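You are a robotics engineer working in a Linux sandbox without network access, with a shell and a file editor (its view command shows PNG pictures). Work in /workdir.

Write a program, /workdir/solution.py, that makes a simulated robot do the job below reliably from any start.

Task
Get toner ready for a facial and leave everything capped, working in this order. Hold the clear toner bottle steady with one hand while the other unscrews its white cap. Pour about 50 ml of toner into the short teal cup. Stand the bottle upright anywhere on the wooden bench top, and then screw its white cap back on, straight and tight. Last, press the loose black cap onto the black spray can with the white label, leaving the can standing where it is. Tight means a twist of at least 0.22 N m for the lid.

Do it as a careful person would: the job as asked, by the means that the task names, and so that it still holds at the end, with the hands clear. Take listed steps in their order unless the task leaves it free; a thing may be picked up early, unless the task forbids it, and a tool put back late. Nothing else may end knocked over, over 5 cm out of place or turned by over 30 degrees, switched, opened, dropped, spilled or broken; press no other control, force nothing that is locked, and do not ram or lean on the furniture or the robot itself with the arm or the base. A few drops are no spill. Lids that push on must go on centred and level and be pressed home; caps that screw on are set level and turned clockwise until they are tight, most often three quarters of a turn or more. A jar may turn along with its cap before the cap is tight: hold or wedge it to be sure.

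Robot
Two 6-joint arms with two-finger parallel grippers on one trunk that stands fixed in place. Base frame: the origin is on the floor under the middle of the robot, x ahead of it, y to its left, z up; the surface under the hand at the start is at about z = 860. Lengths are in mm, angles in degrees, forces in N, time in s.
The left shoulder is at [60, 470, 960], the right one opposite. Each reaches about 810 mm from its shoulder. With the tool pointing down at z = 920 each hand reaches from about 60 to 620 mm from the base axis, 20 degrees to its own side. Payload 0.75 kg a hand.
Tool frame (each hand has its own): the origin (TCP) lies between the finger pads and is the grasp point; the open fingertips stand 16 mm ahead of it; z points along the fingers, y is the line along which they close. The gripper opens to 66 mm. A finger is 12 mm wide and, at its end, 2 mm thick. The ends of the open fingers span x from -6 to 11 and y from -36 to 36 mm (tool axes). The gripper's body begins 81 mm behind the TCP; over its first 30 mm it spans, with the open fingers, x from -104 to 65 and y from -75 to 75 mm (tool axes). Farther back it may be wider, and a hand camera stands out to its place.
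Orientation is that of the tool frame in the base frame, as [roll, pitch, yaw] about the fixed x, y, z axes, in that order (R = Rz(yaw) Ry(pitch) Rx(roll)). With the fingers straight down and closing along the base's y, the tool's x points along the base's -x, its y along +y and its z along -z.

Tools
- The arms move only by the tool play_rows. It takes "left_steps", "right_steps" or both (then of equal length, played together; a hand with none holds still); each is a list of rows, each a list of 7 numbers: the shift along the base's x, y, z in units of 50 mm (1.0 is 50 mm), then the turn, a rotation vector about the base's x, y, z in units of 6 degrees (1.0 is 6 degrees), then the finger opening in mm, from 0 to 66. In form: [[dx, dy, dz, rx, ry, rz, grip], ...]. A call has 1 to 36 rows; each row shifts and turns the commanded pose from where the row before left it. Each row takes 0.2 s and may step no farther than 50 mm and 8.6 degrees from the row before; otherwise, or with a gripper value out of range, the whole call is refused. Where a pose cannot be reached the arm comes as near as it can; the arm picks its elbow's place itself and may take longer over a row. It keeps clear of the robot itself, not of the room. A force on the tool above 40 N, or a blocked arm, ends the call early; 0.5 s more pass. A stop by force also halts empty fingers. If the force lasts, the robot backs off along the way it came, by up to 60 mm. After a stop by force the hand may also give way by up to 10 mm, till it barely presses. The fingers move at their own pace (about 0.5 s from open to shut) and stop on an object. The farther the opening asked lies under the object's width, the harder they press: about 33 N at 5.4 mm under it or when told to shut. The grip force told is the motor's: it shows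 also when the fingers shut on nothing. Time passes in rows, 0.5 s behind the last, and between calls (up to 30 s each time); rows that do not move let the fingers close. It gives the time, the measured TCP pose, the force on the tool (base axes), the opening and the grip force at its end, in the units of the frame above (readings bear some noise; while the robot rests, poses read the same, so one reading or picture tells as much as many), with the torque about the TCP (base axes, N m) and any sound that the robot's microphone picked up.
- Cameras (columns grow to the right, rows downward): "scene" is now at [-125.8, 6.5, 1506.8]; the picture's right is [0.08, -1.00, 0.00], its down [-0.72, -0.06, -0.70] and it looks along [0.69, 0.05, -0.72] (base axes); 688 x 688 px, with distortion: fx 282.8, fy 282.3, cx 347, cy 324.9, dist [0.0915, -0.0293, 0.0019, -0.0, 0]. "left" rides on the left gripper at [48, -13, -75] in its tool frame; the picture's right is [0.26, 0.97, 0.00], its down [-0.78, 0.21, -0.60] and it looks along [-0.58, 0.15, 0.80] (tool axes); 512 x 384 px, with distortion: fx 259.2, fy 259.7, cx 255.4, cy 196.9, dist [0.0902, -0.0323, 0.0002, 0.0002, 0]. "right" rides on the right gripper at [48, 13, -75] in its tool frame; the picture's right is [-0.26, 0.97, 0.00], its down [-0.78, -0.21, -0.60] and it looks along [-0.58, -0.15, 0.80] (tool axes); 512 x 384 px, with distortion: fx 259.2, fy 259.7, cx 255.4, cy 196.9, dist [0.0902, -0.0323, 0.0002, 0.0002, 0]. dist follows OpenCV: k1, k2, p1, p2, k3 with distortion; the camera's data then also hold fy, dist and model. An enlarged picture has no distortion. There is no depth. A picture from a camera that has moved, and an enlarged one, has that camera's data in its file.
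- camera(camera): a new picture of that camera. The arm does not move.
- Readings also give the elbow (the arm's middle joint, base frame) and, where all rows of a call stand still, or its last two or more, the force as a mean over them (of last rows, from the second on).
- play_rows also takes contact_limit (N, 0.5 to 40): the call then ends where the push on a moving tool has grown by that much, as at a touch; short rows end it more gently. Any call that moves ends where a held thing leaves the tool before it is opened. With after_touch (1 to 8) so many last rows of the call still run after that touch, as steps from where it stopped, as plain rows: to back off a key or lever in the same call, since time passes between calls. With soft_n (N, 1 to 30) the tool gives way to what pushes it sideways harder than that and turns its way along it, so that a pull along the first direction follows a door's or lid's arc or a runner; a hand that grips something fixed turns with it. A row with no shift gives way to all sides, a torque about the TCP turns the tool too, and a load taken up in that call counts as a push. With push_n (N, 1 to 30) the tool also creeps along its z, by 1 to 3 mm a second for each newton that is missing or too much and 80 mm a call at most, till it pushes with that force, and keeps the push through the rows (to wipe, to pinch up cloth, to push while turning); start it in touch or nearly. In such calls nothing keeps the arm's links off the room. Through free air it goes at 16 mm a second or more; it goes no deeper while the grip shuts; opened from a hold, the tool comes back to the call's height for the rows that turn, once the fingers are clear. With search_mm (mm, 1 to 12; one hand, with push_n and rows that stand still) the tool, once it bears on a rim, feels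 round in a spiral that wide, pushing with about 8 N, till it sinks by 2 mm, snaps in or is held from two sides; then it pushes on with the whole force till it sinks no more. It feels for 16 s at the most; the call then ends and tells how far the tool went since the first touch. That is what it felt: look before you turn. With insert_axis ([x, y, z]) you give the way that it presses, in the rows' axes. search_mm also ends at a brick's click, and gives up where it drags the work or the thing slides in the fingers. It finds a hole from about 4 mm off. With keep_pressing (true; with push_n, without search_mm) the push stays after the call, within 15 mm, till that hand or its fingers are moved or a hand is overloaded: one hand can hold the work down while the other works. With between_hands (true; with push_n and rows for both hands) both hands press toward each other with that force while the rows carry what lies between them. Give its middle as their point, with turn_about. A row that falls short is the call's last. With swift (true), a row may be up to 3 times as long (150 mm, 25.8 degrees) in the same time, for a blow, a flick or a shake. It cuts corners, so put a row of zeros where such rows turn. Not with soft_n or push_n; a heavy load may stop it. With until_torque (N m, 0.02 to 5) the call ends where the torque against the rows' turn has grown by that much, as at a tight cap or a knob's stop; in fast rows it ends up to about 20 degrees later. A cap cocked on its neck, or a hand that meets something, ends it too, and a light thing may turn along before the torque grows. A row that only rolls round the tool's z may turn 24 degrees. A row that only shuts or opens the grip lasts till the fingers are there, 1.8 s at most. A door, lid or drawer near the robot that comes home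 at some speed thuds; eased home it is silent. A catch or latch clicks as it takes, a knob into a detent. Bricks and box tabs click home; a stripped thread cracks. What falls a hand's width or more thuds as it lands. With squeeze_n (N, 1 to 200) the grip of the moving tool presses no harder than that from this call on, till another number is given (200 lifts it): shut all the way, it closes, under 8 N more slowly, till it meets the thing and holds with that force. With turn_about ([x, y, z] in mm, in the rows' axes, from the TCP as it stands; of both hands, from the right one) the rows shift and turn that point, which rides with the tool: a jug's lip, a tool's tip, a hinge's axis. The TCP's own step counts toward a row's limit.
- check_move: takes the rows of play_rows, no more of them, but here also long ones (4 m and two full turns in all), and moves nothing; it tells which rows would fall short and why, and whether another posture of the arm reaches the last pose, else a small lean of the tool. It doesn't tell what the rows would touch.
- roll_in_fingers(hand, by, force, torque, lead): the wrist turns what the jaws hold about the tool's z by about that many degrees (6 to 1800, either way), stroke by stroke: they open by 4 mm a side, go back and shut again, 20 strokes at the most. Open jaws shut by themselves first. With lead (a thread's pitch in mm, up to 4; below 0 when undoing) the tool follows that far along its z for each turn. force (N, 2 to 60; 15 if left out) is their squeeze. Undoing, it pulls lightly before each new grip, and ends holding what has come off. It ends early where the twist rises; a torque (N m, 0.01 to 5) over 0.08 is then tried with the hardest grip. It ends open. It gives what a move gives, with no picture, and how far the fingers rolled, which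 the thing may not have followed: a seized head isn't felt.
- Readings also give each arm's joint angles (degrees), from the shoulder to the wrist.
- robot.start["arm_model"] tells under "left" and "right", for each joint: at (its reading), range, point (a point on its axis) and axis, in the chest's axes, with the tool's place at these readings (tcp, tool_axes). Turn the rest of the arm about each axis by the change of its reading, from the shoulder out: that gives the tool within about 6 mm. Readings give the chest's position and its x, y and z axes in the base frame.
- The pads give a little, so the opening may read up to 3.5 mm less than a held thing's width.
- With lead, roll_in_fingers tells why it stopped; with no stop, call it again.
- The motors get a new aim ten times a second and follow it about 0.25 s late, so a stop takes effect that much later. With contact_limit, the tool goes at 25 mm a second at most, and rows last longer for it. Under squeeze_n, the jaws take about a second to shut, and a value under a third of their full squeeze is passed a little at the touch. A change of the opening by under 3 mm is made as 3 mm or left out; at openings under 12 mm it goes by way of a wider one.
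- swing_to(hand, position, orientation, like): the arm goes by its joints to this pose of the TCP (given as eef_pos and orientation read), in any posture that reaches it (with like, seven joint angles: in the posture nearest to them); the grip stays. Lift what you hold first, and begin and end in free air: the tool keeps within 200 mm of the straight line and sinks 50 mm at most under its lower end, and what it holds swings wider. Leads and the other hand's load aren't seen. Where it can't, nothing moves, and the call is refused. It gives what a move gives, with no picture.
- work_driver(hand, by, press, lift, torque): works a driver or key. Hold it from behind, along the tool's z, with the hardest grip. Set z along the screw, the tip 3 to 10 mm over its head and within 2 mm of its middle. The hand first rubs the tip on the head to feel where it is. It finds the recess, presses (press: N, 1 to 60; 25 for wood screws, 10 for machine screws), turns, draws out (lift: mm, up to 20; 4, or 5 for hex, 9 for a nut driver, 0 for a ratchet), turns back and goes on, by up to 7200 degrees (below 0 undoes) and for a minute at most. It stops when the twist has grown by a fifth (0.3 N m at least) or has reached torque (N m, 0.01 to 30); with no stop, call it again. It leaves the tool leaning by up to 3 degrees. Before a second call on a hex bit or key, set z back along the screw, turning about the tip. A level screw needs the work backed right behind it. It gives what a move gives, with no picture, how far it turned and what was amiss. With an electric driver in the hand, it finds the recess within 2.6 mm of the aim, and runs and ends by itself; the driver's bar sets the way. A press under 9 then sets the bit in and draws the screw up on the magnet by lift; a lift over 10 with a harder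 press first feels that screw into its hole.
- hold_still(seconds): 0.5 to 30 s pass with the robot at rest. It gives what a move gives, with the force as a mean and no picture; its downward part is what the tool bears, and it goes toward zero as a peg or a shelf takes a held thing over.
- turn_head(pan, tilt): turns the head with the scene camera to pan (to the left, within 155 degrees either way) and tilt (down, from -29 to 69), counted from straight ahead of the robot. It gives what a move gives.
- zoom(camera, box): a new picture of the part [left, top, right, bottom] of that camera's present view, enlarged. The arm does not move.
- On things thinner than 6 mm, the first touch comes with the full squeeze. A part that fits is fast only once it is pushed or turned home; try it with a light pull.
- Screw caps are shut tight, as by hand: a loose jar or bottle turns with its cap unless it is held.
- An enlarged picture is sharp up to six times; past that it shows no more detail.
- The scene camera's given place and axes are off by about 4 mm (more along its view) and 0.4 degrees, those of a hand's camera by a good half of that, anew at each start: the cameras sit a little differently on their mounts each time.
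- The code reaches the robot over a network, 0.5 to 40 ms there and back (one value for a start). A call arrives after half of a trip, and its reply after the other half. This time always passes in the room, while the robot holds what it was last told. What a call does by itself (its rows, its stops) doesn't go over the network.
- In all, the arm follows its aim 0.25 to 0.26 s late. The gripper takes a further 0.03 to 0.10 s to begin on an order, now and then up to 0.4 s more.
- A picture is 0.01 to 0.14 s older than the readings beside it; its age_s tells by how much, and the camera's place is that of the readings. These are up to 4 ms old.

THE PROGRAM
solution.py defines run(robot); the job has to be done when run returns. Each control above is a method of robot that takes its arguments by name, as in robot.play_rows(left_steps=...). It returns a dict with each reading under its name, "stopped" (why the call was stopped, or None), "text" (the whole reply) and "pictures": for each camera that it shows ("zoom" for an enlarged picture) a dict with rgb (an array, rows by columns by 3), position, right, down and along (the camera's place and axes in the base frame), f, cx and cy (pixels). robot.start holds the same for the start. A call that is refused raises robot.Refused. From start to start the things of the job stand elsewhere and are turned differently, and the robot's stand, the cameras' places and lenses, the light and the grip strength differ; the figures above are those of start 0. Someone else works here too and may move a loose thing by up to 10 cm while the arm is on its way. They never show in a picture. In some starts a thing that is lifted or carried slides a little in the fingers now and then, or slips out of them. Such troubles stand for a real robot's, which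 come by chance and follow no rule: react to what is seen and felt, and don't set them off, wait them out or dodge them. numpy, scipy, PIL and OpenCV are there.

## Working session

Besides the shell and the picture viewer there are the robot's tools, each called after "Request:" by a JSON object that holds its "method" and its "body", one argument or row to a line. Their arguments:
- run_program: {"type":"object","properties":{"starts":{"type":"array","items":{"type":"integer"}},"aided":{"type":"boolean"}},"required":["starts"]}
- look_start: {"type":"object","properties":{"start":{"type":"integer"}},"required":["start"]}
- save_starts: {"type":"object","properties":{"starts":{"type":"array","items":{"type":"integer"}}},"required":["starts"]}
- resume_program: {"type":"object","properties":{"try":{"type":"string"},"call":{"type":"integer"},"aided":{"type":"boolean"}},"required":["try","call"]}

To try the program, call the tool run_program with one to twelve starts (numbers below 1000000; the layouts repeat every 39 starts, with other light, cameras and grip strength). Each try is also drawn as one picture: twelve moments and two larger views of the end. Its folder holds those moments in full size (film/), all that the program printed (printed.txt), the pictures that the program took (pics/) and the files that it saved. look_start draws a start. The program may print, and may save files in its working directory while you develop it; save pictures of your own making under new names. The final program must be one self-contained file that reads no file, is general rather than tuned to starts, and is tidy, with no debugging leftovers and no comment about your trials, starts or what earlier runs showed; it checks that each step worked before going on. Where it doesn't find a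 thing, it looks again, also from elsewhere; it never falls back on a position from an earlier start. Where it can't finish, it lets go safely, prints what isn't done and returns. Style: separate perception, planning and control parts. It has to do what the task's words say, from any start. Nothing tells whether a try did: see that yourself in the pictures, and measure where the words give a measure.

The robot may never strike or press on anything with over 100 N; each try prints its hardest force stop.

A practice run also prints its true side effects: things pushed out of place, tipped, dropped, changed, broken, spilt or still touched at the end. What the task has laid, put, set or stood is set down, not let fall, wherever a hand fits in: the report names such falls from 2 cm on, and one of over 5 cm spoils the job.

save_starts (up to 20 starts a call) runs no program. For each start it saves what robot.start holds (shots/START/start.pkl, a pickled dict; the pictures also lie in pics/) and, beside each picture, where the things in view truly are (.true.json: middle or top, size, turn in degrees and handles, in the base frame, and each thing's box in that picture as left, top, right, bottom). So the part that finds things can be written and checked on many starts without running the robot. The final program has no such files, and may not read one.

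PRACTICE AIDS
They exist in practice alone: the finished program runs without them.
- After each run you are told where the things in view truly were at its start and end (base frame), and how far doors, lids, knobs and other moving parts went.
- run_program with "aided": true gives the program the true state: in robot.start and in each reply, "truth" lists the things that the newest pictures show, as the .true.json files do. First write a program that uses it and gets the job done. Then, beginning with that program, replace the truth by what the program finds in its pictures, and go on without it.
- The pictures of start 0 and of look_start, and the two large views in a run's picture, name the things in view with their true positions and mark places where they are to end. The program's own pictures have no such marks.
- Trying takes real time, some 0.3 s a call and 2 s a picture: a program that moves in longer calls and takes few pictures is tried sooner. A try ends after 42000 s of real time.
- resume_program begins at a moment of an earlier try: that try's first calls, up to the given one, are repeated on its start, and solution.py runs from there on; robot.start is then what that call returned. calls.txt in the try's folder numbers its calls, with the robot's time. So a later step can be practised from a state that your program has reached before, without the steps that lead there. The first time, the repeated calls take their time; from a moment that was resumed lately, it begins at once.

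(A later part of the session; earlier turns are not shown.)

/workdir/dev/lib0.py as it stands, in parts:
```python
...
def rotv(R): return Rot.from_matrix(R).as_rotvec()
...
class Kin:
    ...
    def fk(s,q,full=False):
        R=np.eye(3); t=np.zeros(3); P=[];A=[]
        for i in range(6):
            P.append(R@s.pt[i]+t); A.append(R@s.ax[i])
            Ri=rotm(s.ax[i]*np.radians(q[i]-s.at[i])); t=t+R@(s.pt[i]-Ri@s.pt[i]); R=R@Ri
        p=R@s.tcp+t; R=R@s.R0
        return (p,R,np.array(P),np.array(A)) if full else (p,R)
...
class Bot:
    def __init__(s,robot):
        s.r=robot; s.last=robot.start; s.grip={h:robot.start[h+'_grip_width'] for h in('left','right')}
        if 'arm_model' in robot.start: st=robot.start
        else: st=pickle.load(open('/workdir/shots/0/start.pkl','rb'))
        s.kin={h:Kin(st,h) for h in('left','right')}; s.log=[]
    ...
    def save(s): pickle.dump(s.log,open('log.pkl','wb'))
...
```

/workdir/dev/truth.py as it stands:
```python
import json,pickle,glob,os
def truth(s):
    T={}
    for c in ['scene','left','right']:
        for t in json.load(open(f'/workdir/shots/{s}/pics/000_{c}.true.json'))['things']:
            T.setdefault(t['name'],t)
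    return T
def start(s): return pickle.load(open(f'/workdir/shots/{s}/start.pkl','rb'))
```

Request:
{"method": "run_program", "body": {
  "starts": [0,3,9],
  "aided": true
}}

```text
start 0: the program ran to its end; ended at 152 s after 191 calls; force stops 0; side effects: none; picture: runs/005_start0/film.png
truly, at the start (base frame, mm): toner bottle middle [351.0, 89.0, 929.0], turned -66.0 degrees; mixing cup middle [410.0, 291.0, 895.0], turned -123.0 degrees; care bench top top [660.0, 70.0, 860.0], turned -90.0 degrees; deodorant can middle [512.0, -11.0, 921.0], turned 147.0 degrees; lid middle [351.0, 89.0, 992.0], turned -66.0 degrees; deodorant can cap middle [380.0, -200.0, 884.0], turned -90.0 degrees; measuring jug middle [596.0, 123.0, 920.0], turned -80.0 degrees; rinsing beaker middle [610.0, -20.0, 910.0], turned -90.0 degrees; battery middle [650.0, 169.0, 885.0], turned -90.0 degrees; battery middle [650.0, 201.0, 885.0], turned -90.0 degrees; wax spatula middle [600.0, -165.0, 861.0], turned -94.0 degrees; battery middle [650.0, 233.0, 885.0], turned -90.0 degrees; battery middle [650.0, 265.0, 885.0], turned -90.0 degrees
truly, at the end (base frame, mm): toner bottle middle [351.0, 89.0, 929.0], turned -66.0 degrees; mixing cup middle [410.0, 291.0, 895.0], turned -123.0 degrees; deodorant can middle [512.0, -11.0, 921.0], turned 147.0 degrees; deodorant can cap middle [380.0, -200.0, 884.0], turned -90.0 degrees; lid middle [351.0, 89.0, 992.0], turned -66.0 degrees; comb middle [582.0, 590.0, 862.0], turned -95.0 degrees; face cloth middle [633.0, -492.0, 863.0], its own corners [[526.0, -395.0, 865.0], [534.0, -593.0, 863.0], [733.0, -585.0, 863.0], [725.0, -388.0, 864.0]], 100% lying open
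truly, parts that move: battery tester switch turns from -7 (shut) to 7 (open) degrees: -7 at the start, -7 to -7 on the way, -7 at the end; wax warmer dial turns from 0 (shut) to 180 (open) degrees: 0 at the start, 0 to 0 on the way, 0 at the end; electric toothbrush head turns from 0 (shut) to 360 (open) degrees: -0 at the start, -0 to -0 on the way, -0 at the end; electric toothbrush button slides from 0 (shut) to 3 (open) mm: -0 at the start, -0 to -0 on the way, -0 at the end; right bench top drawer slides from 0 (shut) to 343 (open) mm: 0 at the start, 0 to 0 on the way, 0 at the end; brush washer button button slides from 0 (shut) to 3 (open) mm: -0 at the start, -0 to -0 on the way, -0 at the end
-108.7]
6 t 103.4 right [304.3, -300.3, 1073.2] [179.6, -1.6, -130.8] F [11.1, 5.9, 5.6] T [-0.11, 0.38, 0.05] g 66.0 0.2 q [34.8, -10.6, 99.2, -0.1, 93.1, -14.5]
7 t 106.1 right [332.1, -142.8, 1098.1] [179.5, -0.5, -88.8] F [-9.5, -11.3, -9.2] T [0.24, -0.2, -0.04] g 66.0 0.1 q [50.2, 14.9, 62.9, 0.0, 102.9, -41.0]
8 t 108.4 right [363.4, -114.7, 1103.6] [179.7, -1.0, -113.2] F [-15.7, -16.6, -13.6] T [0.25, -0.22, 0.01] g 66.0 0.0 q [49.5, 26.9, 43.0, 0.0, 111.2, -17.3]
9 t 111.7 right [275.1, -322.3, 1090.4] [-164.1, 10.2, -77.9] F [6.6, 5.1, 6.5] T [-0.11, 0.33, 0.03] g 66.0 0.1 q [31.3, -30.4, 114.6, 4.1, 77.5, -69.6]
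10 t 115.5 right [281.4, -114.1, 1162.6] [107.0, -53.6, 126.1] F [-1.5, 0.6, 0.4] T [-0.02, -0.09, -0.27] g 66.0 0.0 q [65.2, -24.0, 125.7, 84.9, -15.0, 62.8]
11 t 119.2 right [286.7, -272.1, 1098.5] [176.5, 19.1, -128.4] F [-5.8, -3.4, -7.0] T [0.25, -0.2, -0.05] g 66.0 0.1 q [35.4, -22.3, 107.2, 8.8, 77.8, -17.4]
12 t 123.1 right [372.7, -369.3, 1115.7] [-139.2, -17.8, -22.0] F [10.4, -0.5, 5.7] T [-0.1, 0.28, 0.16] g 66.0 0.0 q [-0.8, -26.2, 115.4, 35.9, 63.7, -173.9]
13 t 127.2 right [381.4, -332.6, 1086.9] [179.7, -0.7, -155.7] F [-7.5, -4.5, -4.4] T [0.13, -0.06, 0.06] g 66.0 0.0 q [23.0, -1.2, 86.3, 0.3, 95.6, -1.2]
14 t 129.8 right [342.6, -192.1, 1104.2] [-162.6, 2.0, -74.8] F [2.1, 1.9, -3.9] T [-0.16, 0.28, -0.04] g 66.0 0.0 q [48.4, -3.1, 86.9, -7.9, 80.5, -56.3]
15 t 132.2 right [351.1, -75.3, 1100.2] [-175.5, 18.4, -104.8] F [-9.4, -13.7, -9.2] T [0.19, -0.25, 0.0] g 66.0 0.1 q [52.4, 14.2, 65.7, 2.8, 81.4, -22.1]
16 t 134.9 right [392.4, -310.9, 1090.4] [-161.6, 1.5, -72.1] F [7.4, 5.4, 3.1] T [0.06, -0.02, 0.0] g 66.0 0.1 q [26.3, -10.1, 97.5, -1.4, 74.3, -81.3]
17 t 138.4 right [357.4, -273.5, 1113.2] [-179.6, -0.4, 176.9] F [-10.2, -7.0, -10.6] T [0.12, -0.31, 0.01] g 66.0 0.1 q [33.4, 0.8, 78.9, 0.0, 100.9, 36.5]
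18 t 140.8 right [257.6, -161.0, 1091.5] [-179.6, -0.3, 174.4] F [1.2, 0.7, 6.8] T [-0.3, 0.18, 0.01] g 66.0 0.0 q [57.4, 2.1, 81.5, 0.1, 97.0, 62.9]
19 t 143.2 right [350.6, -248.5, 1085.5] [-178.9, -1.3, 175.0] F [11.1, 10.4, 4.6] T [0.06, -0.03, -0.05] g 66.0 0.0 q [37.3, 2.5, 82.2, 0.1, 97.1, 42.3]
20 t 146.3 right [473.0, -322.3, 1116.1] [179.2, -0.7, -108.9] F [-18.1, -5.7, -11.8] T [0.16, -0.29, -0.01] g 66.0 0.1 q [19.7, 19.7, 52.1, 0.0, 109.2, -51.4]
21 t 149.8 right [470.0, 14.2, 1130.0] [122.6, -48.9, 147.9] F [2.2, -0.5, 4.0] T [-0.22, 0.04, 0.33] g 66.0 0.0 q [37.5, 27.4, 62.3, 62.1, 49.8, 72.8]

start 3: the program ran to its end; ended at 150 s after 191 calls; force stops 0; side effects: none; picture: runs/005_start3/film.png
truly, at the start (base frame, mm): toner bottle middle [382.0, 18.0, 929.0], turned 23.0 degrees; mixing cup middle [545.0, 415.0, 895.0], turned -74.0 degrees; care bench top top [660.0, 120.0, 860.0], turned -90.0 degrees; deodorant can middle [456.0, -57.0, 921.0], turned 162.0 degrees; lid middle [382.0, 18.0, 992.0], turned 23.0 degrees; deodorant can cap middle [380.0, -150.0, 884.0], turned -90.0 degrees; measuring jug middle [596.0, 173.0, 920.0], turned -80.0 degrees; rinsing beaker middle [610.0, 30.0, 910.0], turned -90.0 degrees; wax spatula middle [600.0, -115.0, 861.0], turned -94.0 degrees; battery middle [650.0, 219.0, 885.0], turned -90.0 degrees; battery middle [650.0, 251.0, 885.0], turned -90.0 degrees; battery middle [650.0, 283.0, 885.0], turned -90.0 degrees; battery middle [650.0, 315.0, 885.0], turned -90.0 degrees
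truly, at the end (base frame, mm): toner bottle middle [382.0, 18.0, 929.0], turned 23.0 degrees; mixing cup middle [545.0, 415.0, 895.0], turned -74.0 degrees; deodorant can middle [456.0, -57.0, 921.0], turned 162.0 degrees; deodorant can cap middle [380.0, -150.0, 884.0], turned -90.0 degrees; cleaning sponge middle [545.0, -680.0, 877.0]; face cloth middle [633.0, -442.0, 863.0], its own corners [[526.0, -345.0, 865.0], [534.0, -542.0, 863.0], [733.0, -535.0, 863.0], [725.0, -338.0, 864.0]], 100% lying open; comb middle [582.0, 640.0, 862.0], turned -95.0 degrees
truly, parts that move: battery tester switch turns from -7 (shut) to 7 (open) degrees: -7 at the start, -7 to -7 on the way, -7 at the end; battery tester bay spring contact slides from 0 (shut) to 3 (open) mm: -0 at the start, -0 to -0 on the way, -0 at the end; electric toothbrush head turns from 0 (shut) to 360 (open) degrees: -0 at the start, -0 to -0 on the way, -0 at the end; wax warmer dial turns from 0 (shut) to 180 (open) degrees: 0 at the start, 0 to 0 on the way, 0 at the end; electric toothbrush button slides from 0 (shut) to 3 (open) mm: -0 at the start, -0 to -0 on the way, -0 at the end; right bench top drawer slides from 0 (shut) to 343 (open) mm: 0 at the start, 0 to 0 on the way, 0 at the end; brush washer button button slides from 0 (shut) to 3 (open) mm: -0 at the start, -0 to -0 on the way, -0 at the end
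108.4]
6 t 102.5 right [304.5, -300.8, 1073.6] [179.6, -1.7, -130.7] F [10.8, 5.6, 6.5] T [-0.14, 0.32, 0.04] g 66.0 0.0 q [34.8, -10.5, 99.1, -0.1, 93.2, -14.6]
7 t 105.1 right [332.1, -143.1, 1097.9] [179.6, -0.5, -88.9] F [-11.6, -13.2, -10.5] T [0.27, -0.23, -0.04] g 66.0 0.0 q [50.3, 14.8, 63.1, -0.1, 102.8, -40.9]
8 t 107.3 right [363.0, -115.1, 1103.9] [179.8, -0.8, -112.9] F [-15.7, -17.5, -12.5] T [0.23, -0.27, 0.01] g 66.0 0.0 q [49.5, 26.5, 43.6, -0.1, 110.7, -17.6]
9 t 110.6 right [275.3, -323.3, 1089.9] [-164.1, 10.2, -77.9] F [7.8, 6.1, 6.5] T [-0.27, 0.23, -0.03] g 66.0 0.0 q [31.1, -30.5, 114.7, 4.2, 77.5, -69.9]
10 t 114.3 right [281.8, -114.4, 1162.7] [106.8, -53.0, 126.4] F [2.8, 0.7, 2.8] T [-0.03, 0.05, 0.39] g 66.0 0.0 q [65.1, -24.0, 125.7, 85.0, -14.9, 62.0]
11 t 118.0 right [286.2, -272.0, 1098.9] [176.7, 19.2, -128.0] F [-6.6, -2.9, -7.7] T [0.29, -0.17, -0.07] g 66.0 0.1 q [35.6, -22.4, 107.1, 8.7, 77.8, -17.6]
12 t 121.9 right [372.8, -369.1, 1115.8] [-139.4, -17.6, -22.2] F [9.3, 0.3, 5.7] T [-0.1, 0.32, 0.15] g 66.0 0.0 q [-0.5, -26.1, 115.2, 35.3, 63.8, -173.1]
13 t 126.0 right [381.3, -332.8, 1086.6] [179.9, -0.6, -155.7] F [-10.0, -4.4, -8.2] T [0.22, -0.31, 0.06] g 66.0 0.1 q [23.1, -1.3, 86.5, 0.1, 95.5, -1.2]
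14 t 128.5 right [343.9, -191.1, 1108.3] [-162.0, 2.4, -74.7] F [6.7, 8.3, 3.5] T [-0.15, 0.24, -0.07] g 66.0 0.0 q [48.4, -3.1, 86.3, -7.8, 80.4, -56.4]
15 t 130.9 right [351.7, -75.4, 1100.3] [-175.3, 18.5, -104.8] F [-8.5, -12.2, -6.7] T [-0.01, -0.16, 0.0] g 66.0 0.0 q [52.4, 14.0, 65.9, 2.7, 81.2, -22.0]
16 t 133.6 right [393.0, -311.3, 1090.1] [-162.0, 1.3, -72.2] F [11.8, 6.6, 6.7] T [-0.14, 0.33, -0.01] g 66.0 0.1 q [26.2, -9.8, 97.1, -1.4, 74.7, -81.2]
17 t 137.0 right [357.3, -273.2, 1113.1] [-179.6, -0.7, 176.7] F [-10.8, -8.2, -10.4] T [0.12, -0.37, 0.0] g 66.0 0.0 q [33.4, 0.9, 78.7, 0.1, 101.2, 36.7]
18 t 139.4 right [258.0, -161.2, 1091.8] [-179.6, -0.3, 174.4] F [2.5, 1.4, 6.7] T [-0.3, 0.13, 0.03] g 66.0 0.0 q [57.3, 2.1, 81.4, 0.1, 97.0, 62.8]
19 t 141.7 right [349.6, -249.3, 1089.8] [-179.4, -0.8, 175.0] F [4.3, 4.0, 2.2] T [0.14, -0.29, -0.02] g 66.0 0.0 q [37.2, 1.8, 82.1, 0.1, 97.1, 42.2]
20 t 144.8 right [473.6, -321.7, 1115.7] [179.5, -0.5, -109.1] F [-18.5, -4.8, -12.3] T [0.24, -0.29, 0.01] g 66.0 0.1 q [19.8, 19.6, 52.4, -0.2, 108.7, -51.3]
21 t 148.2 right [470.9, 14.2, 1129.8] [122.5, -48.8, 148.2] F [2.5, 0.0, 5.3] T [-0.23, 0.01, 0.33] g 66.0 0.1 q [37.4, 27.6, 61.9, 62.2, 50.1, 72.5]

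start 9: the program crashed; ended at 0 s after 1 calls; force stops 0; side effects: none; picture: runs/005_start9/film.png
truly, at the start (base frame, mm): toner bottle middle [401.0, 0.0, 929.0], turned -28.0 degrees; mixing cup middle [604.0, 396.0, 895.0], turned -127.0 degrees; deodorant can middle [361.0, -169.0, 921.0], turned -41.0 degrees; lid middle [401.0, 0.0, 992.0], turned -28.0 degrees; deodorant can cap middle [430.0, -150.0, 884.0], turned -90.0 degrees
truly, at the end (base frame, mm): toner bottle middle [401.0, 0.0, 929.0], turned -28.0 degrees; mixing cup middle [604.0, 396.0, 895.0], turned -127.0 degrees; deodorant can middle [361.0, -169.0, 921.0], turned -41.0 degrees; lid middle [401.0, 0.0, 992.0], turned -28.0 degrees; deodorant can cap middle [430.0, -150.0, 884.0], turned -90.0 degrees
Traceback (most recent call last):
  File "solution.py", line 85, in run
    b.move('right',[300,-470,1170]); b.move('left',[300,470,1170])
    ~~~~~~^^^^^^^^^^^^^^^^^^^^^^^^^
  File "solution.py", line 64, in move
    r=s.rel(h,np.array(p)-pc,np.degrees(rotv(R@Rc.T)),**kw)
  File "solution.py", line 58, in rel
    r=s.took(s.r.play_rows(**{h+'_steps':[[float(x) for x in row] for row in rows[k:k+36]]},**kw))
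             ~~~~~~~~~~~~~^^^^^^^^^^^^^^^^^^^^^^^^^^^^^^^^^^^^^^^^^^^^^^^^^^^^^^^^^^^^^^^^^^^^^^^
Refused: 66.1 is not a number from 0 to 66
```

```bash
cd /workdir/dev; sed -i "s/s.grip={h:robot.start\[h+'_grip_width'\]/s.grip={h:min(66,robot.start[h+'_grip_width'])/" lib0.py
cat > lg.py <<'E'
import sys,pickle,glob
from PIL import Image, ImageDraw
def rdir(run):
    a=str(run).split(':'); return sorted(glob.glob(f'/workdir/runs/{int(a[0]):03d}_'+(f'start{a[1]}' if len(a)>1 else '*')))[0]
def load(run): return pickle.load(open(rdir(run)+'/log.pkl','rb'))
def montage(ims,labels,cols,size=None,out='/workdir/dev/v.png'):
    ims=[Image.fromarray(i).convert('RGB') for i in ims]
    if size: ims=[im.resize((size,int(im.height*size/im.width)),Image.LANCZOS) for im in ims]
    w=max(i.width for i in ims); rows=[ims[k:k+cols] for k in range(0,len(ims),cols)]
    W=Image.new('RGB',(w*min(cols,len(ims)),sum(max(i.height for i in r) for r in rows))); y=0;k=0
    for r in rows:
        for j,im in enumerate(r):
            ImageDraw.Draw(im).text((3,3),str(labels[k]),fill=(255,0,0)); W.paste(im,(j*w,y)); k+=1
        y+=max(i.height for i in r)
    W.save(out)
if __name__=='__main__':
    L=load(sys.argv[1])
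    if len(sys.argv)==2:
        print(' '.join(f"{i}:{e['cam']}:{e['tag']}" for i,e in enumerate(L)))
    else:
        idx=[int(x) for x in sys.argv[4:]]
        montage([L[i]['pic']['rgb'] for i in idx],[f"{i} {L[i]['tag']}" for i in idx],int(sys.argv[2]),int(sys.argv[3]) or None)
E
cat > cam.py <<'E'
import numpy as np, cv2
class View:
    def __init__(s,pic,p=None,R=None):
        s.pic=pic; s.rgb=pic['rgb']; s.h,s.w=s.rgb.shape[:2]
        s.f=np.array([pic['f'],pic.get('fy',pic['f'])]); s.c=np.array([pic['cx'],pic['cy']]); s.k=np.array(pic.get('dist',np.zeros(5)))
        u,_,vt=np.linalg.svd(np.column_stack([pic['right'],pic['down'],pic['along']]))
        s.p=np.array(pic['position']) if p is None else p; s.R=u@vt if R is None else R
    def at(s,p,R): return View(s.pic,p,R)
    def project(s,P):
        d=(np.asarray(P,float)-s.p)@s.R; z=np.maximum(d[...,2],1e-3); x=d[...,0]/z; y=d[...,1]/z
        r2=np.minimum(x*x+y*y,3); k=s.k; g=1+r2*(k[0]+r2*k[1])
        return np.stack([x*g+2*k[2]*x*y+k[3]*(r2+2*x*x),y*g+k[2]*(r2+2*y*y)+2*k[3]*x*y],-1)*s.f+s.c
    def rays(s,uv):
        uv=np.asarray(uv,float); K=np.array([[s.f[0],0,s.c[0]],[0,s.f[1],s.c[1]],[0,0,1]])
        xy=cv2.undistortPoints(uv.reshape(-1,1,2),K,s.k).reshape(uv.shape)
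        d=np.concatenate([xy,np.ones(uv.shape[:-1]+(1,))],-1)@s.R.T
        return d/np.linalg.norm(d,axis=-1,keepdims=True)
    def hit(s,uv,z):
        d=s.rays(uv); return s.p+d*((z-s.p[2])/d[...,2:])
    def sample(s,P,img=None):
        uv=s.project(P).astype(np.float32)
        ok=(uv[...,0]>1)&(uv[...,0]<s.w-2)&(uv[...,1]>1)&(uv[...,1]<s.h-2)
        return cv2.remap(s.rgb if img is None else img,uv[...,0],uv[...,1],cv2.INTER_LINEAR),ok
E
cat > t2.py <<'E'
from lib0 import *
from lg import *
from cam import *
L=load('5:0')
X,Y=np.meshgrid(np.arange(760,230,-1.),np.arange(700,-450,-1.),indexing='ij'); G=np.stack([X,Y,0*X+860],-1)
M=np.zeros(X.shape+(3,),np.uint8)
for e in L:
    if e['tag']=='map':
        im,ok=View(e['pic']).sample(G); M[ok]=im[ok]
def hp(im):
    g=np.log(im.astype(np.float32).mean(-1)+5); return np.clip(128+900*(cv2.GaussianBlur(g,(0,0),1)-cv2.GaussianBlur(g,(0,0),8)),0,255).astype(np.uint8)
cal=[e for e in L if e['tag']=='cal']
ims=[M,hp(M)]
for i in (1,):
    im,ok=View(cal[i]['pic']).sample(G); im[~ok]=0; ims+=[im,hp(im)]
montage(ims,range(9),2,900)
E
python3 t2.py
```

```text
(no output)
```

View /workdir/dev/v.png

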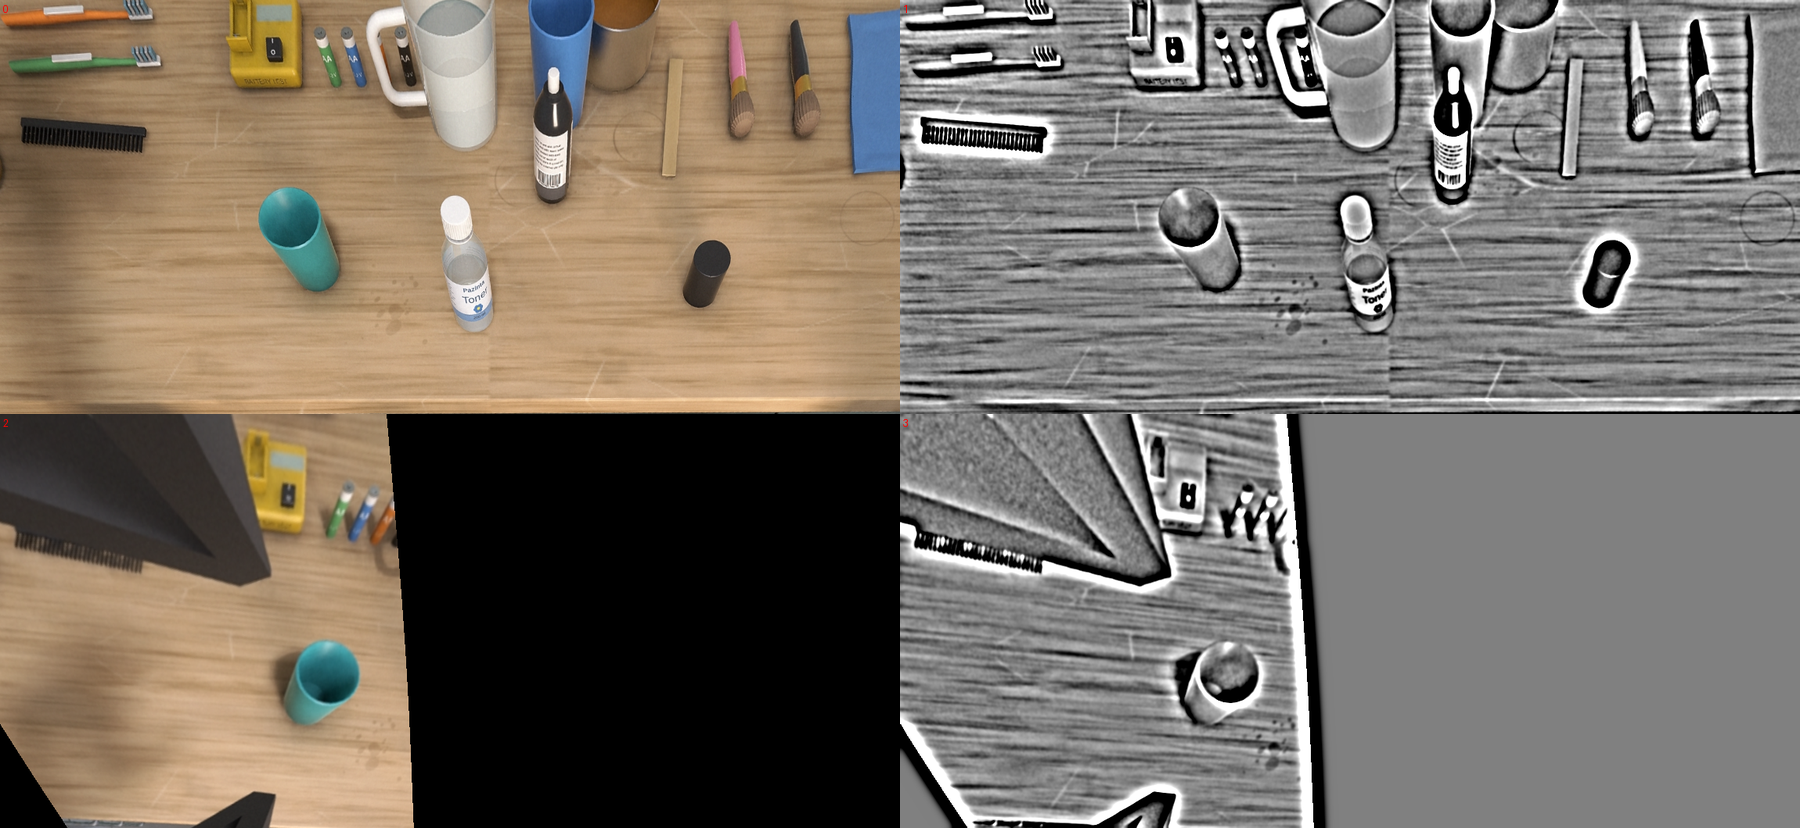

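```bash
cd /workdir/dev; cat > reg.py <<'E'
import numpy as np, cv2
from scipy.optimize import least_squares
from cam import View
def rotm(v): return cv2.Rodrigues(np.asarray(v,float))[0]
def blur(a,s): return cv2.GaussianBlur(a,(0,0),s)
def chroma(rgb):
    l=np.log(blur(rgb.astype(np.float32),1.0)+6); return np.stack([l[...,0]-l[...,1],l[...,1]-l[...,2],l.mean(-1)],-1)
def wood_mask(rgb,ok):
    c=chroma(rgb); guess=ok&(c[...,0]>.08)&(c[...,0]<.45)&(c[...,1]>.12)&(c[...,1]<.7)&(c[...,2]>3.9)
    if guess.sum()<500: return guess&False
    m=np.median(c[guess],0)
    w=ok&(np.abs(c[...,0]-m[0])<.075)&(np.abs(c[...,1]-m[1])<.13)&(np.abs(c[...,2]-m[2])<.75)
    w=cv2.morphologyEx(w.astype(np.uint8),cv2.MORPH_CLOSE,np.ones((3,3),np.uint8))
    return cv2.erode(w,np.ones((7,7),np.uint8))>0
def grain(rgb,mask):
    m=mask.astype(np.float32); g=np.log(rgb.astype(np.float32).mean(-1)+6)*m
    d=(blur(g,1.1)/(blur(m,1.1)+1e-4)-blur(g,5)/(blur(m,5)+1e-4))*m
    return np.clip(d/np.sqrt(blur(d*d,12)/(blur(m,12)+1e-4)+2e-5),-2.5,2.5)
class Map:
    X0,X1,Y0,Y1=230,720,-480,720
    def __init__(s,views,z=860):
        s.z=z
        X,Y=np.meshgrid(np.arange(s.X0,s.X1,1.),np.arange(s.Y0,s.Y1,1.),indexing='ij'); s.G=np.stack([X,Y,0*X+z],-1)
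        acc=np.zeros(X.shape,np.float32); n=acc.copy()
        for v in views:
            im,ok=v.sample(s.G,blur(v.rgb,.6)); m=wood_mask(im,ok); acc+=grain(im,m); n+=m
        s.mask=n>0; s.tex=acc/np.maximum(n,1)
    def flatten(s,v):
        im,ok=v.sample(s.G); d=s.G-v.p; r=np.linalg.norm(d,axis=-1)
        ok&=(d@v.R[:,2]>.5*r)&(r*r/-d[...,2]/v.f[0]<3.5)
        m=wood_mask(im,ok); return grain(im,m),m
    def matches(s,v,search,turns,half=36):
        tex,m=s.flatten(v); ref=cv2.copyMakeBorder(s.tex,*[search+half]*4,cv2.BORDER_CONSTANT,value=0)
        cover=cv2.blur(m.astype(np.float32),(2*half,2*half),borderType=cv2.BORDER_CONSTANT); out=[]
        cells=[(i,j) for i in range(half//2,tex.shape[0],half*2//3) for j in range(half//2,tex.shape[1],half*2//3) if cover[i,j]>.55]
        cells=cells[::max(1,len(cells)//45)]
        for i,j in cells:
            win=ref[i:i+2*(search+half),j:j+2*(search+half)]; best=None
            for a in turns:
                M=cv2.getRotationMatrix2D((j,i),a,1); M[:,2]+=(half-j,half-i)
                t=cv2.warpAffine(tex,M,(2*half,2*half)); c=cv2.matchTemplate(win,t,cv2.TM_CCORR)/(t*t).sum()
                _,val,_,(x,y)=cv2.minMaxLoc(c)
                if best is None or val>best[0]: best=(val,y-search,x-search)
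            out.append((*s.G[i,j],best[1],best[2],best[0]))
        return np.array(out).reshape(-1,6)
    def coarse(s,v,search,turns,tol):
        m=s.matches(v,search,turns)
        if len(m)<5: return None
        src=m[:,:2].copy(); dst=src+m[:,3:5]
        A,inl=cv2.estimateAffine2D(src,dst,ransacReprojThreshold=tol,maxIters=3000)
        if A is None or inl.sum()<5: return None
        rays=m[:,:3]-v.p; P=np.c_[dst,m[:,2]]; inl=inl[:,0]>0
        def res(x,k):
            d=rays[k]@rotm(x[3:]/200).T; p=v.p+x[:3]; return ((p+d*((s.z-p[2])/d[:,2:]))-P[k])[:,:2]*[1,.4]
        x=np.zeros(6)
        for it in range(2):
            x=least_squares(lambda x:np.r_[res(x,inl).ravel(),x/15],x,loss='soft_l1').x
            inl=np.linalg.norm(res(x,slice(None)),axis=1)<tol*.6
            if inl.sum()<5: return None
        return v.at(v.p+x[:3],rotm(x[3:]/200)@v.R)
    def refine(s,v,rounds=3):
        for k in range(rounds):
            tex,m=s.flatten(v); m=cv2.erode((m&s.mask).astype(np.uint8),np.ones((3,3),np.uint8))>0
            m[1::2]=False; m[:,1::2]=False
            if m.sum()<800: return None
            rays=s.G[m]-v.p; val=tex[m]; gx=np.gradient(s.tex,axis=0); gy=np.gradient(s.tex,axis=1); ref=np.dstack([s.tex,gx,gy]); p=v.p.copy(); R=np.eye(3)
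            n=len(val)//100*100; rays=rays[:n]; val=val[:n]
            for it in range(12):
                d=rays@R.T; d*=((s.z-p[2])/d[:,2:]); P=(p+d-s.G[0,0]).astype(np.float32).reshape(-1,100,3)
                t=cv2.remap(ref,P[...,1],P[...,0],cv2.INTER_LINEAR).reshape(-1,3)
                g=np.c_[t[:,1],t[:,2],-(t[:,1]*d[:,0]+t[:,2]*d[:,1])/d[:,2]]; J=np.c_[g,np.cross(d,g)/200]
                e=val-t[:,0]; w=1/(1+(e/.8)**2); H=(J*w[:,None]).T@J; x=np.linalg.solve(H+np.eye(6),(J*w[:,None]).T@e)*1.5
                p+=x[:3]; R=rotm(x[3:]/200)@R
                if np.abs(x).max()<.02: break
            step=np.linalg.norm(p-v.p); v=v.at(p,R@v.R)
            if step<.3: break
        v.score=np.corrcoef(val,t[:,0])[0,1]; v.n=n; v.cov=np.linalg.inv(H+np.eye(6))*8
        return v
    def locate(s,v):
        for search,turns,tol in((60,(-7.5,-5,-2.5,0,2.5,5,7.5),6),(14,(0,),3)):
            v=s.coarse(v,search,turns,tol)
            if v is None: return None
        return s.refine(v)
E
cat > t3.py <<'E'
from lib0 import *
from lg import *
from reg import *
import sys
for run in sys.argv[1:]:
    L=load(run); t=time.time(); M=Map([View(e['pic']) for e in L if e['tag']=='map']); print('map',time.time()-t)
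    out=[]
    for i,e in enumerate(L):
        if e['tag']!='cal': continue
        t=time.time(); v0=View(e['pic']); v=M.locate(v0); h=e['cam']
        if v is None: print(i,'none'); continue
        r=e['read']; p=np.array(r[h+'_eef_pos']); D=v.R@v0.R.T; pt=v.p+D@(p-v0.p)
        print(i,h[0],'%.1fs s%.2f n%d'%(time.time()-t,v.score,v.n),'dTCP',(pt-p).round(1),'dR',np.degrees(rotv(D)).round(1),'sd %.1f'%np.sqrt(np.diag(v.cov)).max())
        out.append(dict(i=i,hand=h,read=r,p0=v0.p,R0=v0.R,p=v.p,R=v.R,score=v.score,cov=v.cov))
    pickle.dump(out,open(rdir(run)+'/reg.pkl','wb'))
E
python3 t3.py 5:0; python3 t3.py 5:3 | awk 'NR%3==0'
```

```text
map 0.9307565689086914
11 l 0.5s s0.93 n30500 dTCP [ 4.   2.9 -1.2] dR [-4.6 -0.1  3.3] sd 0.4
13 l 0.6s s0.93 n40200 dTCP [7.5 4.5 6.5] dR [-4.8 -1.1  2.8] sd 0.4
15 l 0.6s s0.93 n17900 dTCP [4.5 0.2 3.6] dR [-5.5  0.8  3.2] sd 0.5
17 l 0.6s s0.93 n31300 dTCP [ 2.1  6.2 -1. ] dR [-4.5  0.2  3. ] sd 0.4
19 l 0.6s s0.92 n22000 dTCP [ 4.4 -0.2 -0.8] dR [-4.7 -0.2  3.5] sd 0.4
21 l 0.6s s0.94 n18100 dTCP [2.6 1.2 2.5] dR [-5.   2.8  3.6] sd 0.4
23 l 0.6s s0.92 n30500 dTCP [ 1.9  0.6 -0.2] dR [-4.6  1.5  3.3] sd 0.4
25 l 0.6s s0.89 n29800 dTCP [ 9.9 10.6 10.7] dR [-4.2  3.8  2.9] sd 0.4
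27 l 0.6s s0.94 n11600 dTCP [-0.   3.1  0.4] dR [-4.8  4.4  2.8] sd 1.0
29 l 0.6s s0.92 n31300 dTCP [5.5 7.6 3.1] dR [-5.9  1.   3.2] sd 0.4
31 l 0.6s s0.93 n24600 dTCP [5.5 5.5 7.1] dR [-3.6  4.1  2.9] sd 0.5
33 l 0.6s s0.92 n26200 dTCP [ 9.1 12.2  6. ] dR [-5.8  2.9  2.6] sd 0.5
35 l 0.6s s0.92 n23500 dTCP [3.4 0.6 0. ] dR [-4.8  1.   3.1] sd 0.5
37 l 0.6s s0.93 n28800 dTCP [0.6 4.7 0.1] dR [-4.4  1.1  3.2] sd 0.5
39 l 0.6s s0.93 n33200 dTCP [2.  3.5 0.5] dR [-4.2  2.1  3.1] sd 0.4
41 l 0.6s s0.92 n33600 dTCP [ 0.6  6.4 -2.2] dR [-5.2  0.9  3. ] sd 0.4
43 l 0.6s s0.91 n26700 dTCP [2.1 7.2 2.3] dR [-3.5  3.2  2.7] sd 0.5
45 l 0.5s s0.92 n28200 dTCP [3.6 6.5 3.4] dR [-3.8  3.9  3.2] sd 0.5
47 l 0.5s s0.93 n26100 dTCP [1.7 1.5 1.1] dR [-4.1  2.7  3.5] sd 0.5
49 l 0.6s s0.92 n20900 dTCP [ 2.6 -0.4 -0.1] dR [-4.8  1.   3.3] sd 0.5
51 l 0.6s s0.90 n16400 dTCP [3.  2.7 3.1] dR [-5.3  1.5  2.8] sd 0.6
53 l 0.5s s0.92 n33300 dTCP [ 5.7 10.4  3.2] dR [-3.9  4.9  2.8] sd 0.5
55 r 0.6s s0.90 n16800 dTCP [ 4.5 19.3  1.4] dR [ 1.9 -2.8 -3.7] sd 0.6
57 r 0.6s s0.92 n29000 dTCP [ 6.4 12.6 -4.3] dR [ 1.2 -4.1 -4.3] sd 0.5
59 r 0.6s s0.89 n24100 dTCP [ 9.2 18.9  4.1] dR [ 2.2 -3.4 -2.4] sd 0.6
61 r 0.6s s0.87 n27800 dTCP [ 6.  13.1 -3.9] dR [-0.7 -4.2 -4.1] sd 0.4
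63 r 0.6s s0.89 n23300 dTCP [13.4  8.7  1.4] dR [-1.1 -2.7 -4. ] sd 0.7
65 r 0.6s s0.85 n35000 dTCP [ 8.5 10.6 -3.3] dR [-2.1 -3.8 -3.9] sd 0.4
67 r 0.7s s0.87 n30200 dTCP [14.  12.1 -2.9] dR [-1.  -4.4 -3.4] sd 0.5
69 r 0.6s s0.90 n30400 dTCP [ 8.  17.6 -2.6] dR [ 0.4 -4.1 -4. ] sd 0.4
71 r 0.6s s0.91 n28400 dTCP [ 8.  18.2 -3.6] dR [ 0.3 -4.3 -4.4] sd 0.5
73 r 0.7s s0.87 n25800 dTCP [11.3 12.1  1.8] dR [ 0.1 -3.  -3.5] sd 0.6
75 r 0.6s s0.89 n29500 dTCP [3.  5.8 0. ] dR [ 1.5  0.2 -1.7] sd 0.5
77 r 0.6s s0.89 n28600 dTCP [13.  12.8  1.4] dR [-0.1 -2.8 -3.9] sd 0.5
79 r 0.6s s0.89 n24800 dTCP [ 5.4  5.9 -4.7] dR [-1.2  0.1 -3.7] sd 0.5
81 r 0.6s s0.83 n23200 dTCP [13.6 10.3 -3.5] dR [-2.2 -4.3 -3.7] sd 0.6
83 r 0.6s s0.88 n25500 dTCP [ 8.4 17.3  2.6] dR [ 1.5 -3.6 -2.9] sd 0.5
85 r 0.6s s0.88 n18000 dTCP [ 7.  18.4  1.3] dR [ 1.3 -2.8 -3.7] sd 0.6
87 r 0.6s s0.85 n29800 dTCP [ 9.7 12.9  1.3] dR [-0.1 -3.5 -3. ] sd 0.4
89 r 0.6s s0.90 n25800 dTCP [13.2 10.1 -3.6] dR [-1.1 -4.5 -3.9] sd 0.6
91 r 0.7s s0.91 n32200 dTCP [11.2 13.3 -3.5] dR [ 0.8 -4.3 -3.7] sd 0.5
93 r 0.6s s0.91 n27000 dTCP [13.  10.4 -3.8] dR [-1.  -4.6 -3.7] sd 0.5
95 r 0.6s s0.80 n23800 dTCP [11.6 11.6 -3.1] dR [-1.9 -3.9 -4.2] sd 0.6
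97 r 0.5s s0.92 n22500 dTCP [ 2.2 12.6 -9.8] dR [-1.3  1.3 -2.9] sd 0.4
13 l 0.6s s0.88 n40300 dTCP [ -5.7 -10.1  -6.7] dR [ 3.  -0.6 -1.7] sd 0.4
19 l 0.6s s0.90 n27200 dTCP [ 0.1 -6.8 -1.4] dR [ 1.8 -1.2 -2.5] sd 0.4
25 l 0.6s s0.83 n25600 dTCP [-7.4 -8.6 -4. ] dR [ 1.1 -2.7 -1.6] sd 0.4
31 l 0.6s s0.88 n23400 dTCP [-2.8 -5.7 -2.3] dR [ 0.4 -2.7 -2.1] sd 0.5
37 l 0.6s s0.88 n29500 dTCP [ -4.5 -10.6  -1.4] dR [ 1.3 -0.9 -2.4] sd 0.4
43 l 0.5s s0.85 n34000 dTCP [-3.8 -6.2 -0.4] dR [ 0.5 -1.6 -2.3] sd 0.5
49 l 0.5s s0.89 n25600 dTCP [ 1.6 -6.5 -1.9] dR [ 1.2 -1.6 -2.5] sd 0.5
55 r 0.5s s0.92 n20700 dTCP [-0.9 -7.7  0.8] dR [1.  2.2 1.6] sd 0.6
61 r 0.6s s0.85 n23300 dTCP [-4.1 -7.7 -0.7] dR [2.2 2.3 1.6] sd 0.4
67 r 0.7s s0.88 n25600 dTCP [-2.8 -4.8 -0.5] dR [2.  1.8 0.9] sd 0.6
73 r 0.5s s0.89 n21900 dTCP [-3.7 -2.8  1.4] dR [1.7 1.6 1.2] sd 0.6
79 r 0.6s s0.89 n20500 dTCP [-1.2 -4.6  4.6] dR [1.4 0.1 0.9] sd 0.6
85 r 0.5s s0.87 n18700 dTCP [-0.4 -8.8  1.6] dR [1.3 2.  1.4] sd 0.6
91 r 0.5s s0.89 n30800 dTCP [-2.4 -9.9 -0.7] dR [1.1 2.1 1.2] sd 0.5
97 r 0.5s s0.93 n25100 dTCP [  3.  -13.6   3.1] dR [1.7 0.  0. ] sd 0.5
```

```bash
cd /workdir/dev; cat > t4.py <<'E'
from lib0 import *
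from lg import *
from reg import *
from truth import start
import sys
np.set_printoptions(suppress=True,linewidth=200,precision=2)
def grav(k,q):
    p,R,P,A=k.fk(q,True)
    coms=[(1,(P[1]+P[2])/2+(P[2]-P[1])*.2,.8),(2,P[2]+(P[4]-P[2])*.35,.33),(3,P[2]+(P[4]-P[2])*.83,.41),(4,P[4]+R[:,2]*45,.12),(5,P[4]+R[:,2]*105-R[:,0]*12,.55)]
    return np.array([sum(A[j]@np.cross((c-P[j])/1000,[0,0,-9.81*m]) for l,c,m in coms if l>=j) for j in range(6)])
def model(x,k,D,use):
    out=[]
    for d in D:
        h=d['hand']; q=np.array(d['read'][h+'_joint angles'])[[0,1,3,4,5,6]]
        dq=x[:6]+(x[6:12]*d['g'] if 'g' in use else 0)+(x[24:30]*np.tanh(d['g']/.05) if 'b' in use else 0)
        p0,R0=k.fk(q); p1,R1=k.fk(q+dq); Dr=R1@R0.T
        pc=p1+Dr@(d['p0']-p0)+R1@x[12:15]; Rc=R1@rotm(np.radians(x[15:18]))@R1.T@Dr@d['R0']
        W=rotm(np.radians(x[21:24])); o=np.array([400,0,860]); pc=W@(pc-o)+o+x[18:21]; Rc=W@Rc
        out.append(np.r_[pc-d['p'],np.degrees(rotv(Rc@d['R'].T))])
    return np.array(out)
for run in sys.argv[1:]:
    A=pickle.load(open(rdir(run)+'/reg.pkl','rb')); st=start(0)
    for h in('left','right'):
        k=Kin(st,h); D=[d for d in A if d['hand']==h]
        for d in D: d['g']=grav(k,np.array(d['read'][h+'_joint angles'])[[0,1,3,4,5,6]])
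        sd=np.r_[[3]*6,[.01,1,1,2,2,2],[2.3]*3,[.25]*3,[5]*3,[.4]*3,[.5]*6]
        for use in('','g','gb'):
            x=least_squares(lambda x:np.r_[(model(x,k,D,use)/[.7,.7,.7,.15,.15,.15]).ravel(),x/sd],np.zeros(30)).x
            r=model(x,k,D,use); print(run,h,use,'rms',r.std(0),'off',x[:6],'sag',x[6:12],'bl',x[24:]); 
        print('    cam',x[12:18],'frame',x[18:24])
E
python3 t4.py 5:0 5:3
```

```text
5:0 left  rms [0.32 0.44 0.33 0.02 0.05 0.07] off [-1.65 -0.54 -0.51  4.08 -0.42  2.14] sag [-0. -0.  0.  0. -0. -0.] bl [0. 0. 0. 0. 0. 0.]
5:0 left g rms [0.32 0.43 0.33 0.03 0.05 0.07] off [-1.64 -0.57 -0.11  4.09 -0.42  2.15] sag [ 0.    0.   -0.1   0.08 -0.06  0.15] bl [0. 0. 0. 0. 0. 0.]
5:0 left gb rms [0.31 0.42 0.32 0.03 0.05 0.07] off [-1.64 -0.52  0.1   4.09 -0.39  2.16] sag [-0.    0.01 -0.17 -0.05  0.07  0.22] bl [-0.   -0.06  0.    0.03 -0.03  0.  ]
    cam [-2.22  1.46  1.32  0.04 -0.19 -0.03] frame [-0.21  4.9  -3.29 -0.4   0.4  -0.15]
5:0 right  rms [0.52 0.81 0.72 0.11 0.1  0.08] off [ 1.45 -0.04 -0.24 -3.18 -2.91  4.67] sag [-0. -0.  0. -0.  0. -0.] bl [0. 0. 0. 0. 0. 0.]
5:0 right g rms [0.49 0.77 0.68 0.1  0.08 0.07] off [ 1.42  0.13  0.52 -3.16 -3.01  4.65] sag [-0.   -0.04 -0.24 -0.26  0.49 -0.05] bl [0. 0. 0. 0. 0. 0.]
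5:0 right gb rms [0.49 0.78 0.67 0.09 0.08 0.07] off [ 1.43  0.13  0.5  -3.16 -3.02  4.65] sag [ 0.   -0.04 -0.24 -0.07  0.45 -0.03] bl [-0.    0.    0.01 -0.04  0.01  0.  ]
    cam [-3.49 -0.12  2.1   0.07 -0.15  0.02] frame [-0.97  3.51 -5.54 -0.45  0.36 -0.16]
5:3 left  rms [0.35 0.55 0.44 0.06 0.07 0.06] off [ 1.09 -0.67  0.44 -1.82 -0.63 -1.84] sag [ 0. -0. -0.  0.  0.  0.] bl [0. 0. 0. 0. 0. 0.]
5:3 left g rms [0.35 0.52 0.45 0.06 0.07 0.06] off [ 1.09 -0.67  0.99 -1.8  -0.63 -1.83] sag [-0.   -0.   -0.15  0.14 -0.03  0.16] bl [0. 0. 0. 0. 0. 0.]
5:3 left gb rms [0.31 0.51 0.45 0.06 0.07 0.06] off [ 1.09 -0.62  1.19 -1.81 -0.58 -1.83] sag [ 0.    0.   -0.23 -0.14  0.19  0.23] bl [ 0.   -0.07  0.03  0.05 -0.06  0.01]
    cam [ 2.55  1.89 -0.24 -0.35  0.02 -0.01] frame [ 0.09 -7.7  -4.39  0.12  0.23  0.27]
5:3 right  rms [0.44 0.92 0.78 0.13 0.11 0.09] off [-1.08 -0.06 -0.23  2.44  0.61 -1.9 ] sag [-0.  0.  0. -0.  0.  0.] bl [0. 0. 0. 0. 0. 0.]
5:3 right g rms [0.45 0.89 0.76 0.11 0.1  0.09] off [-1.1   0.06  0.46  2.45  0.5  -1.93] sag [-0.   -0.03 -0.22 -0.37  0.54  0.4 ] bl [0. 0. 0. 0. 0. 0.]
5:3 right gb rms [0.45 0.89 0.75 0.11 0.1  0.08] off [-1.1   0.06  0.43  2.45  0.49 -1.92] sag [ 0.   -0.03 -0.21 -0.02  0.51 -0.02] bl [ 0.    0.    0.01 -0.08  0.    0.06]
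    cam [-1.19 -1.26  0.59 -0.05 -0.35 -0.01] frame [-4.39 -8.56 -2.75 -0.14  0.5   0.08]
```

```bash
cd /workdir/dev; cat > t5.py <<'E'
from lib0 import *
from lg import *
from reg import *
from truth import start
import sys
np.set_printoptions(suppress=True,linewidth=200,precision=2)
st=start(0); K={h:Kin(st,h) for h in('left','right')}
def campose(x,d):
    h=d['hand']; k=K[h]; x=x[6:18] if h=='left' else x[18:30]; q=np.array(d['read'][h+'_joint angles'])[[0,1,3,4,5,6]]
    p0,R0=k.fk(q); p1,R1=k.fk(q+x[:6]); Dr=R1@R0.T
    return p1+Dr@(d['p0']-p0)+R1@x[6:9], R1@rotm(np.radians(x[9:12]))@R1.T@Dr@d['R0']
def hit(p,d,z): return (p+d*((z-p[2])/d[:,2:]))[:,:2]
def res(x,D,S):
    out=[]
    for d in D:
        p,R=campose(x,d); z=860+x[30]
        out.append(hit(p,d['rh']@R.T,z)-hit(S+x[:3],d['rs']@rotm(np.radians(x[3:6])).T,z))
    return np.array(out)
sd=np.r_[[4]*3,[.4]*3,([1.5,1,1,3,3,3]+[2.3]*3+[.25]*3)*2,.5]
for run in sys.argv[1:]:
    L=load(run); M=Map([View(e['pic']) for e in L if e['tag']=='map']); S=L[0]['pic']['position']
    A=pickle.load(open(rdir(run)+'/reg.pkl','rb'))
    for d in A:
        v=View(L[d['i']]['pic'],d['p'],d['R']); _,m=M.flatten(v); P=M.G[m&M.mask]; P=P[np.random.default_rng(0).choice(len(P),40)]
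        d['rh']=(P-v.p)@v.R; d['rs']=P-S
    fit=lambda D: least_squares(lambda x:np.r_[res(x,D,S).ravel()/1.5,x/sd],np.zeros(31))
    f=fit(A); x=f.x; r=res(x,A,S); print(run,'rms',np.sqrt((r**2).mean((1,2))))
    print(' scene',x[:6],x[30],'\n L',x[6:18],'\n R',x[18:30]); print(' sd',np.sqrt(np.diag(np.linalg.inv(f.jac.T@f.jac))))
    for n in (3,5,8):
      for seed in range(2):
        g=np.random.default_rng(seed); idx=list(g.choice(22,n,replace=False))+list(22+g.choice(22,n,replace=False))
        y=fit([A[i] for i in idx]).x; e=np.array([campose(y,d)[0]-campose(x,d)[0] for d in A])
        print('  n',n,'rms %.2f'%np.sqrt((res(y,A,S)**2).mean()),'dcam',np.sqrt((e**2).mean(0)),'dmount',(y-x)[12:15],(y-x)[24:27])
E
python3 t5.py 5:0 5:3
```

```text
5:0 rms [0.91 0.87 1.   0.81 0.85 1.03 0.51 0.79 1.36 0.88 0.99 0.68 1.13 0.65 0.47 0.96 0.46 0.7  0.38 1.01 0.89 0.78 0.5  0.34 0.28 0.71 0.91 0.51 0.45 0.43 0.38 0.45 0.5  0.51 0.5  0.65 0.56 0.34 0.32
 0.58 0.44 0.5  0.64 0.79]
 scene [ -1.25 -11.54   0.71   0.33  -0.2    0.24] 1.9407064438953243 
 L [-1.71 -0.3  -0.59  4.1  -0.56  2.21 -2.41  1.61  1.84  0.09 -0.13 -0.01] 
 R [ 1.29  0.2  -0.22 -3.19 -2.97  4.57 -3.92  0.05  1.69  0.08 -0.04  0.04]
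 sd [0.27 0.37 0.33 0.02 0.02 0.02 0.02 0.03 0.04 0.01 0.02 0.25 0.21 0.32 0.21 0.03 0.03 0.25 0.02 0.03 0.03 0.02 0.02 0.25 0.23 0.33 0.22 0.04 0.03 0.25 0.22]
  n 3 rms 3.01 dcam [2.06 1.48 1.38] dmount [-1.92 -0.89  0.22] [ 0.29  0.2  -1.02]
  n 3 rms 1.92 dcam [2.67 2.29 2.95] dmount [-0.62 -0.87  0.17] [0.79 0.18 0.77]
  n 5 rms 1.00 dcam [0.97 0.63 1.01] dmount [-0.49  0.01  0.09] [ 0.1  -0.23  0.69]
  n 5 rms 1.17 dcam [1.3  1.14 2.51] dmount [ 0.25 -1.17  3.09] [ 0.14 -1.14  1.07]
  n 8 rms 0.84 dcam [0.64 0.48 0.71] dmount [ 0.32 -0.38  1.72] [ 0.24 -0.23 -0.22]
  n 8 rms 0.85 dcam [0.55 0.74 0.68] dmount [ 1.02  0.15 -0.06] [ 0.35 -0.42  0.3 ]
5:3 rms [0.38 0.66 0.26 0.47 0.28 0.21 0.35 0.28 0.23 0.3  0.18 0.46 0.21 0.28 0.18 0.51 0.36 0.26 0.2  0.25 0.31 0.36 0.62 0.78 0.46 0.51 0.31 0.41 0.47 0.4  0.37 0.59 0.35 0.5  0.65 0.74 0.65 0.36 0.37
 0.43 0.54 0.37 0.65 0.53]
 scene [ 1.67  5.81  0.03  0.19 -0.11  0.07] 0.2659538715764574 
 L [ 0.74 -0.03  0.12 -1.84 -0.64 -1.93  3.05  1.96 -0.06 -0.34 -0.01 -0.02] 
 R [-1.02 -0.16 -0.    2.47  0.46 -1.82 -2.02 -1.61  1.4  -0.14 -0.24 -0.01]
 sd [0.27 0.38 0.33 0.02 0.02 0.02 0.02 0.03 0.04 0.01 0.02 0.25 0.21 0.32 0.22 0.03 0.03 0.25 0.02 0.03 0.03 0.02 0.02 0.25 0.23 0.33 0.23 0.04 0.04 0.25 0.22]
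  n 3 rms 2.20 dcam [1.52 0.91 1.21] dmount [-0.5  -1.52 -0.55] [ 0.17  0.5  -1.32]
  n 3 rms 1.33 dcam [1.74 1.25 0.77] dmount [-0.47 -0.28  1.06] [ 0.07  0.31 -0.65]
  n 5 rms 0.64 dcam [0.6  0.67 0.46] dmount [ 0.14  0.26 -0.07] [ 0.26  0.45 -0.13]
  n 5 rms 0.93 dcam [1.37 0.63 0.41] dmount [ 0.24 -0.1  -0.2 ] [ 0.24 -0.58 -0.79]
  n 8 rms 0.56 dcam [0.69 0.37 0.55] dmount [-0.08 -0.38  0.03] [ 0.32  0.24 -0.68]
  n 8 rms 0.56 dcam [0.56 0.36 0.29] dmount [-0.08 -0.   -0.48] [-0.18  0.41  0.21]
```

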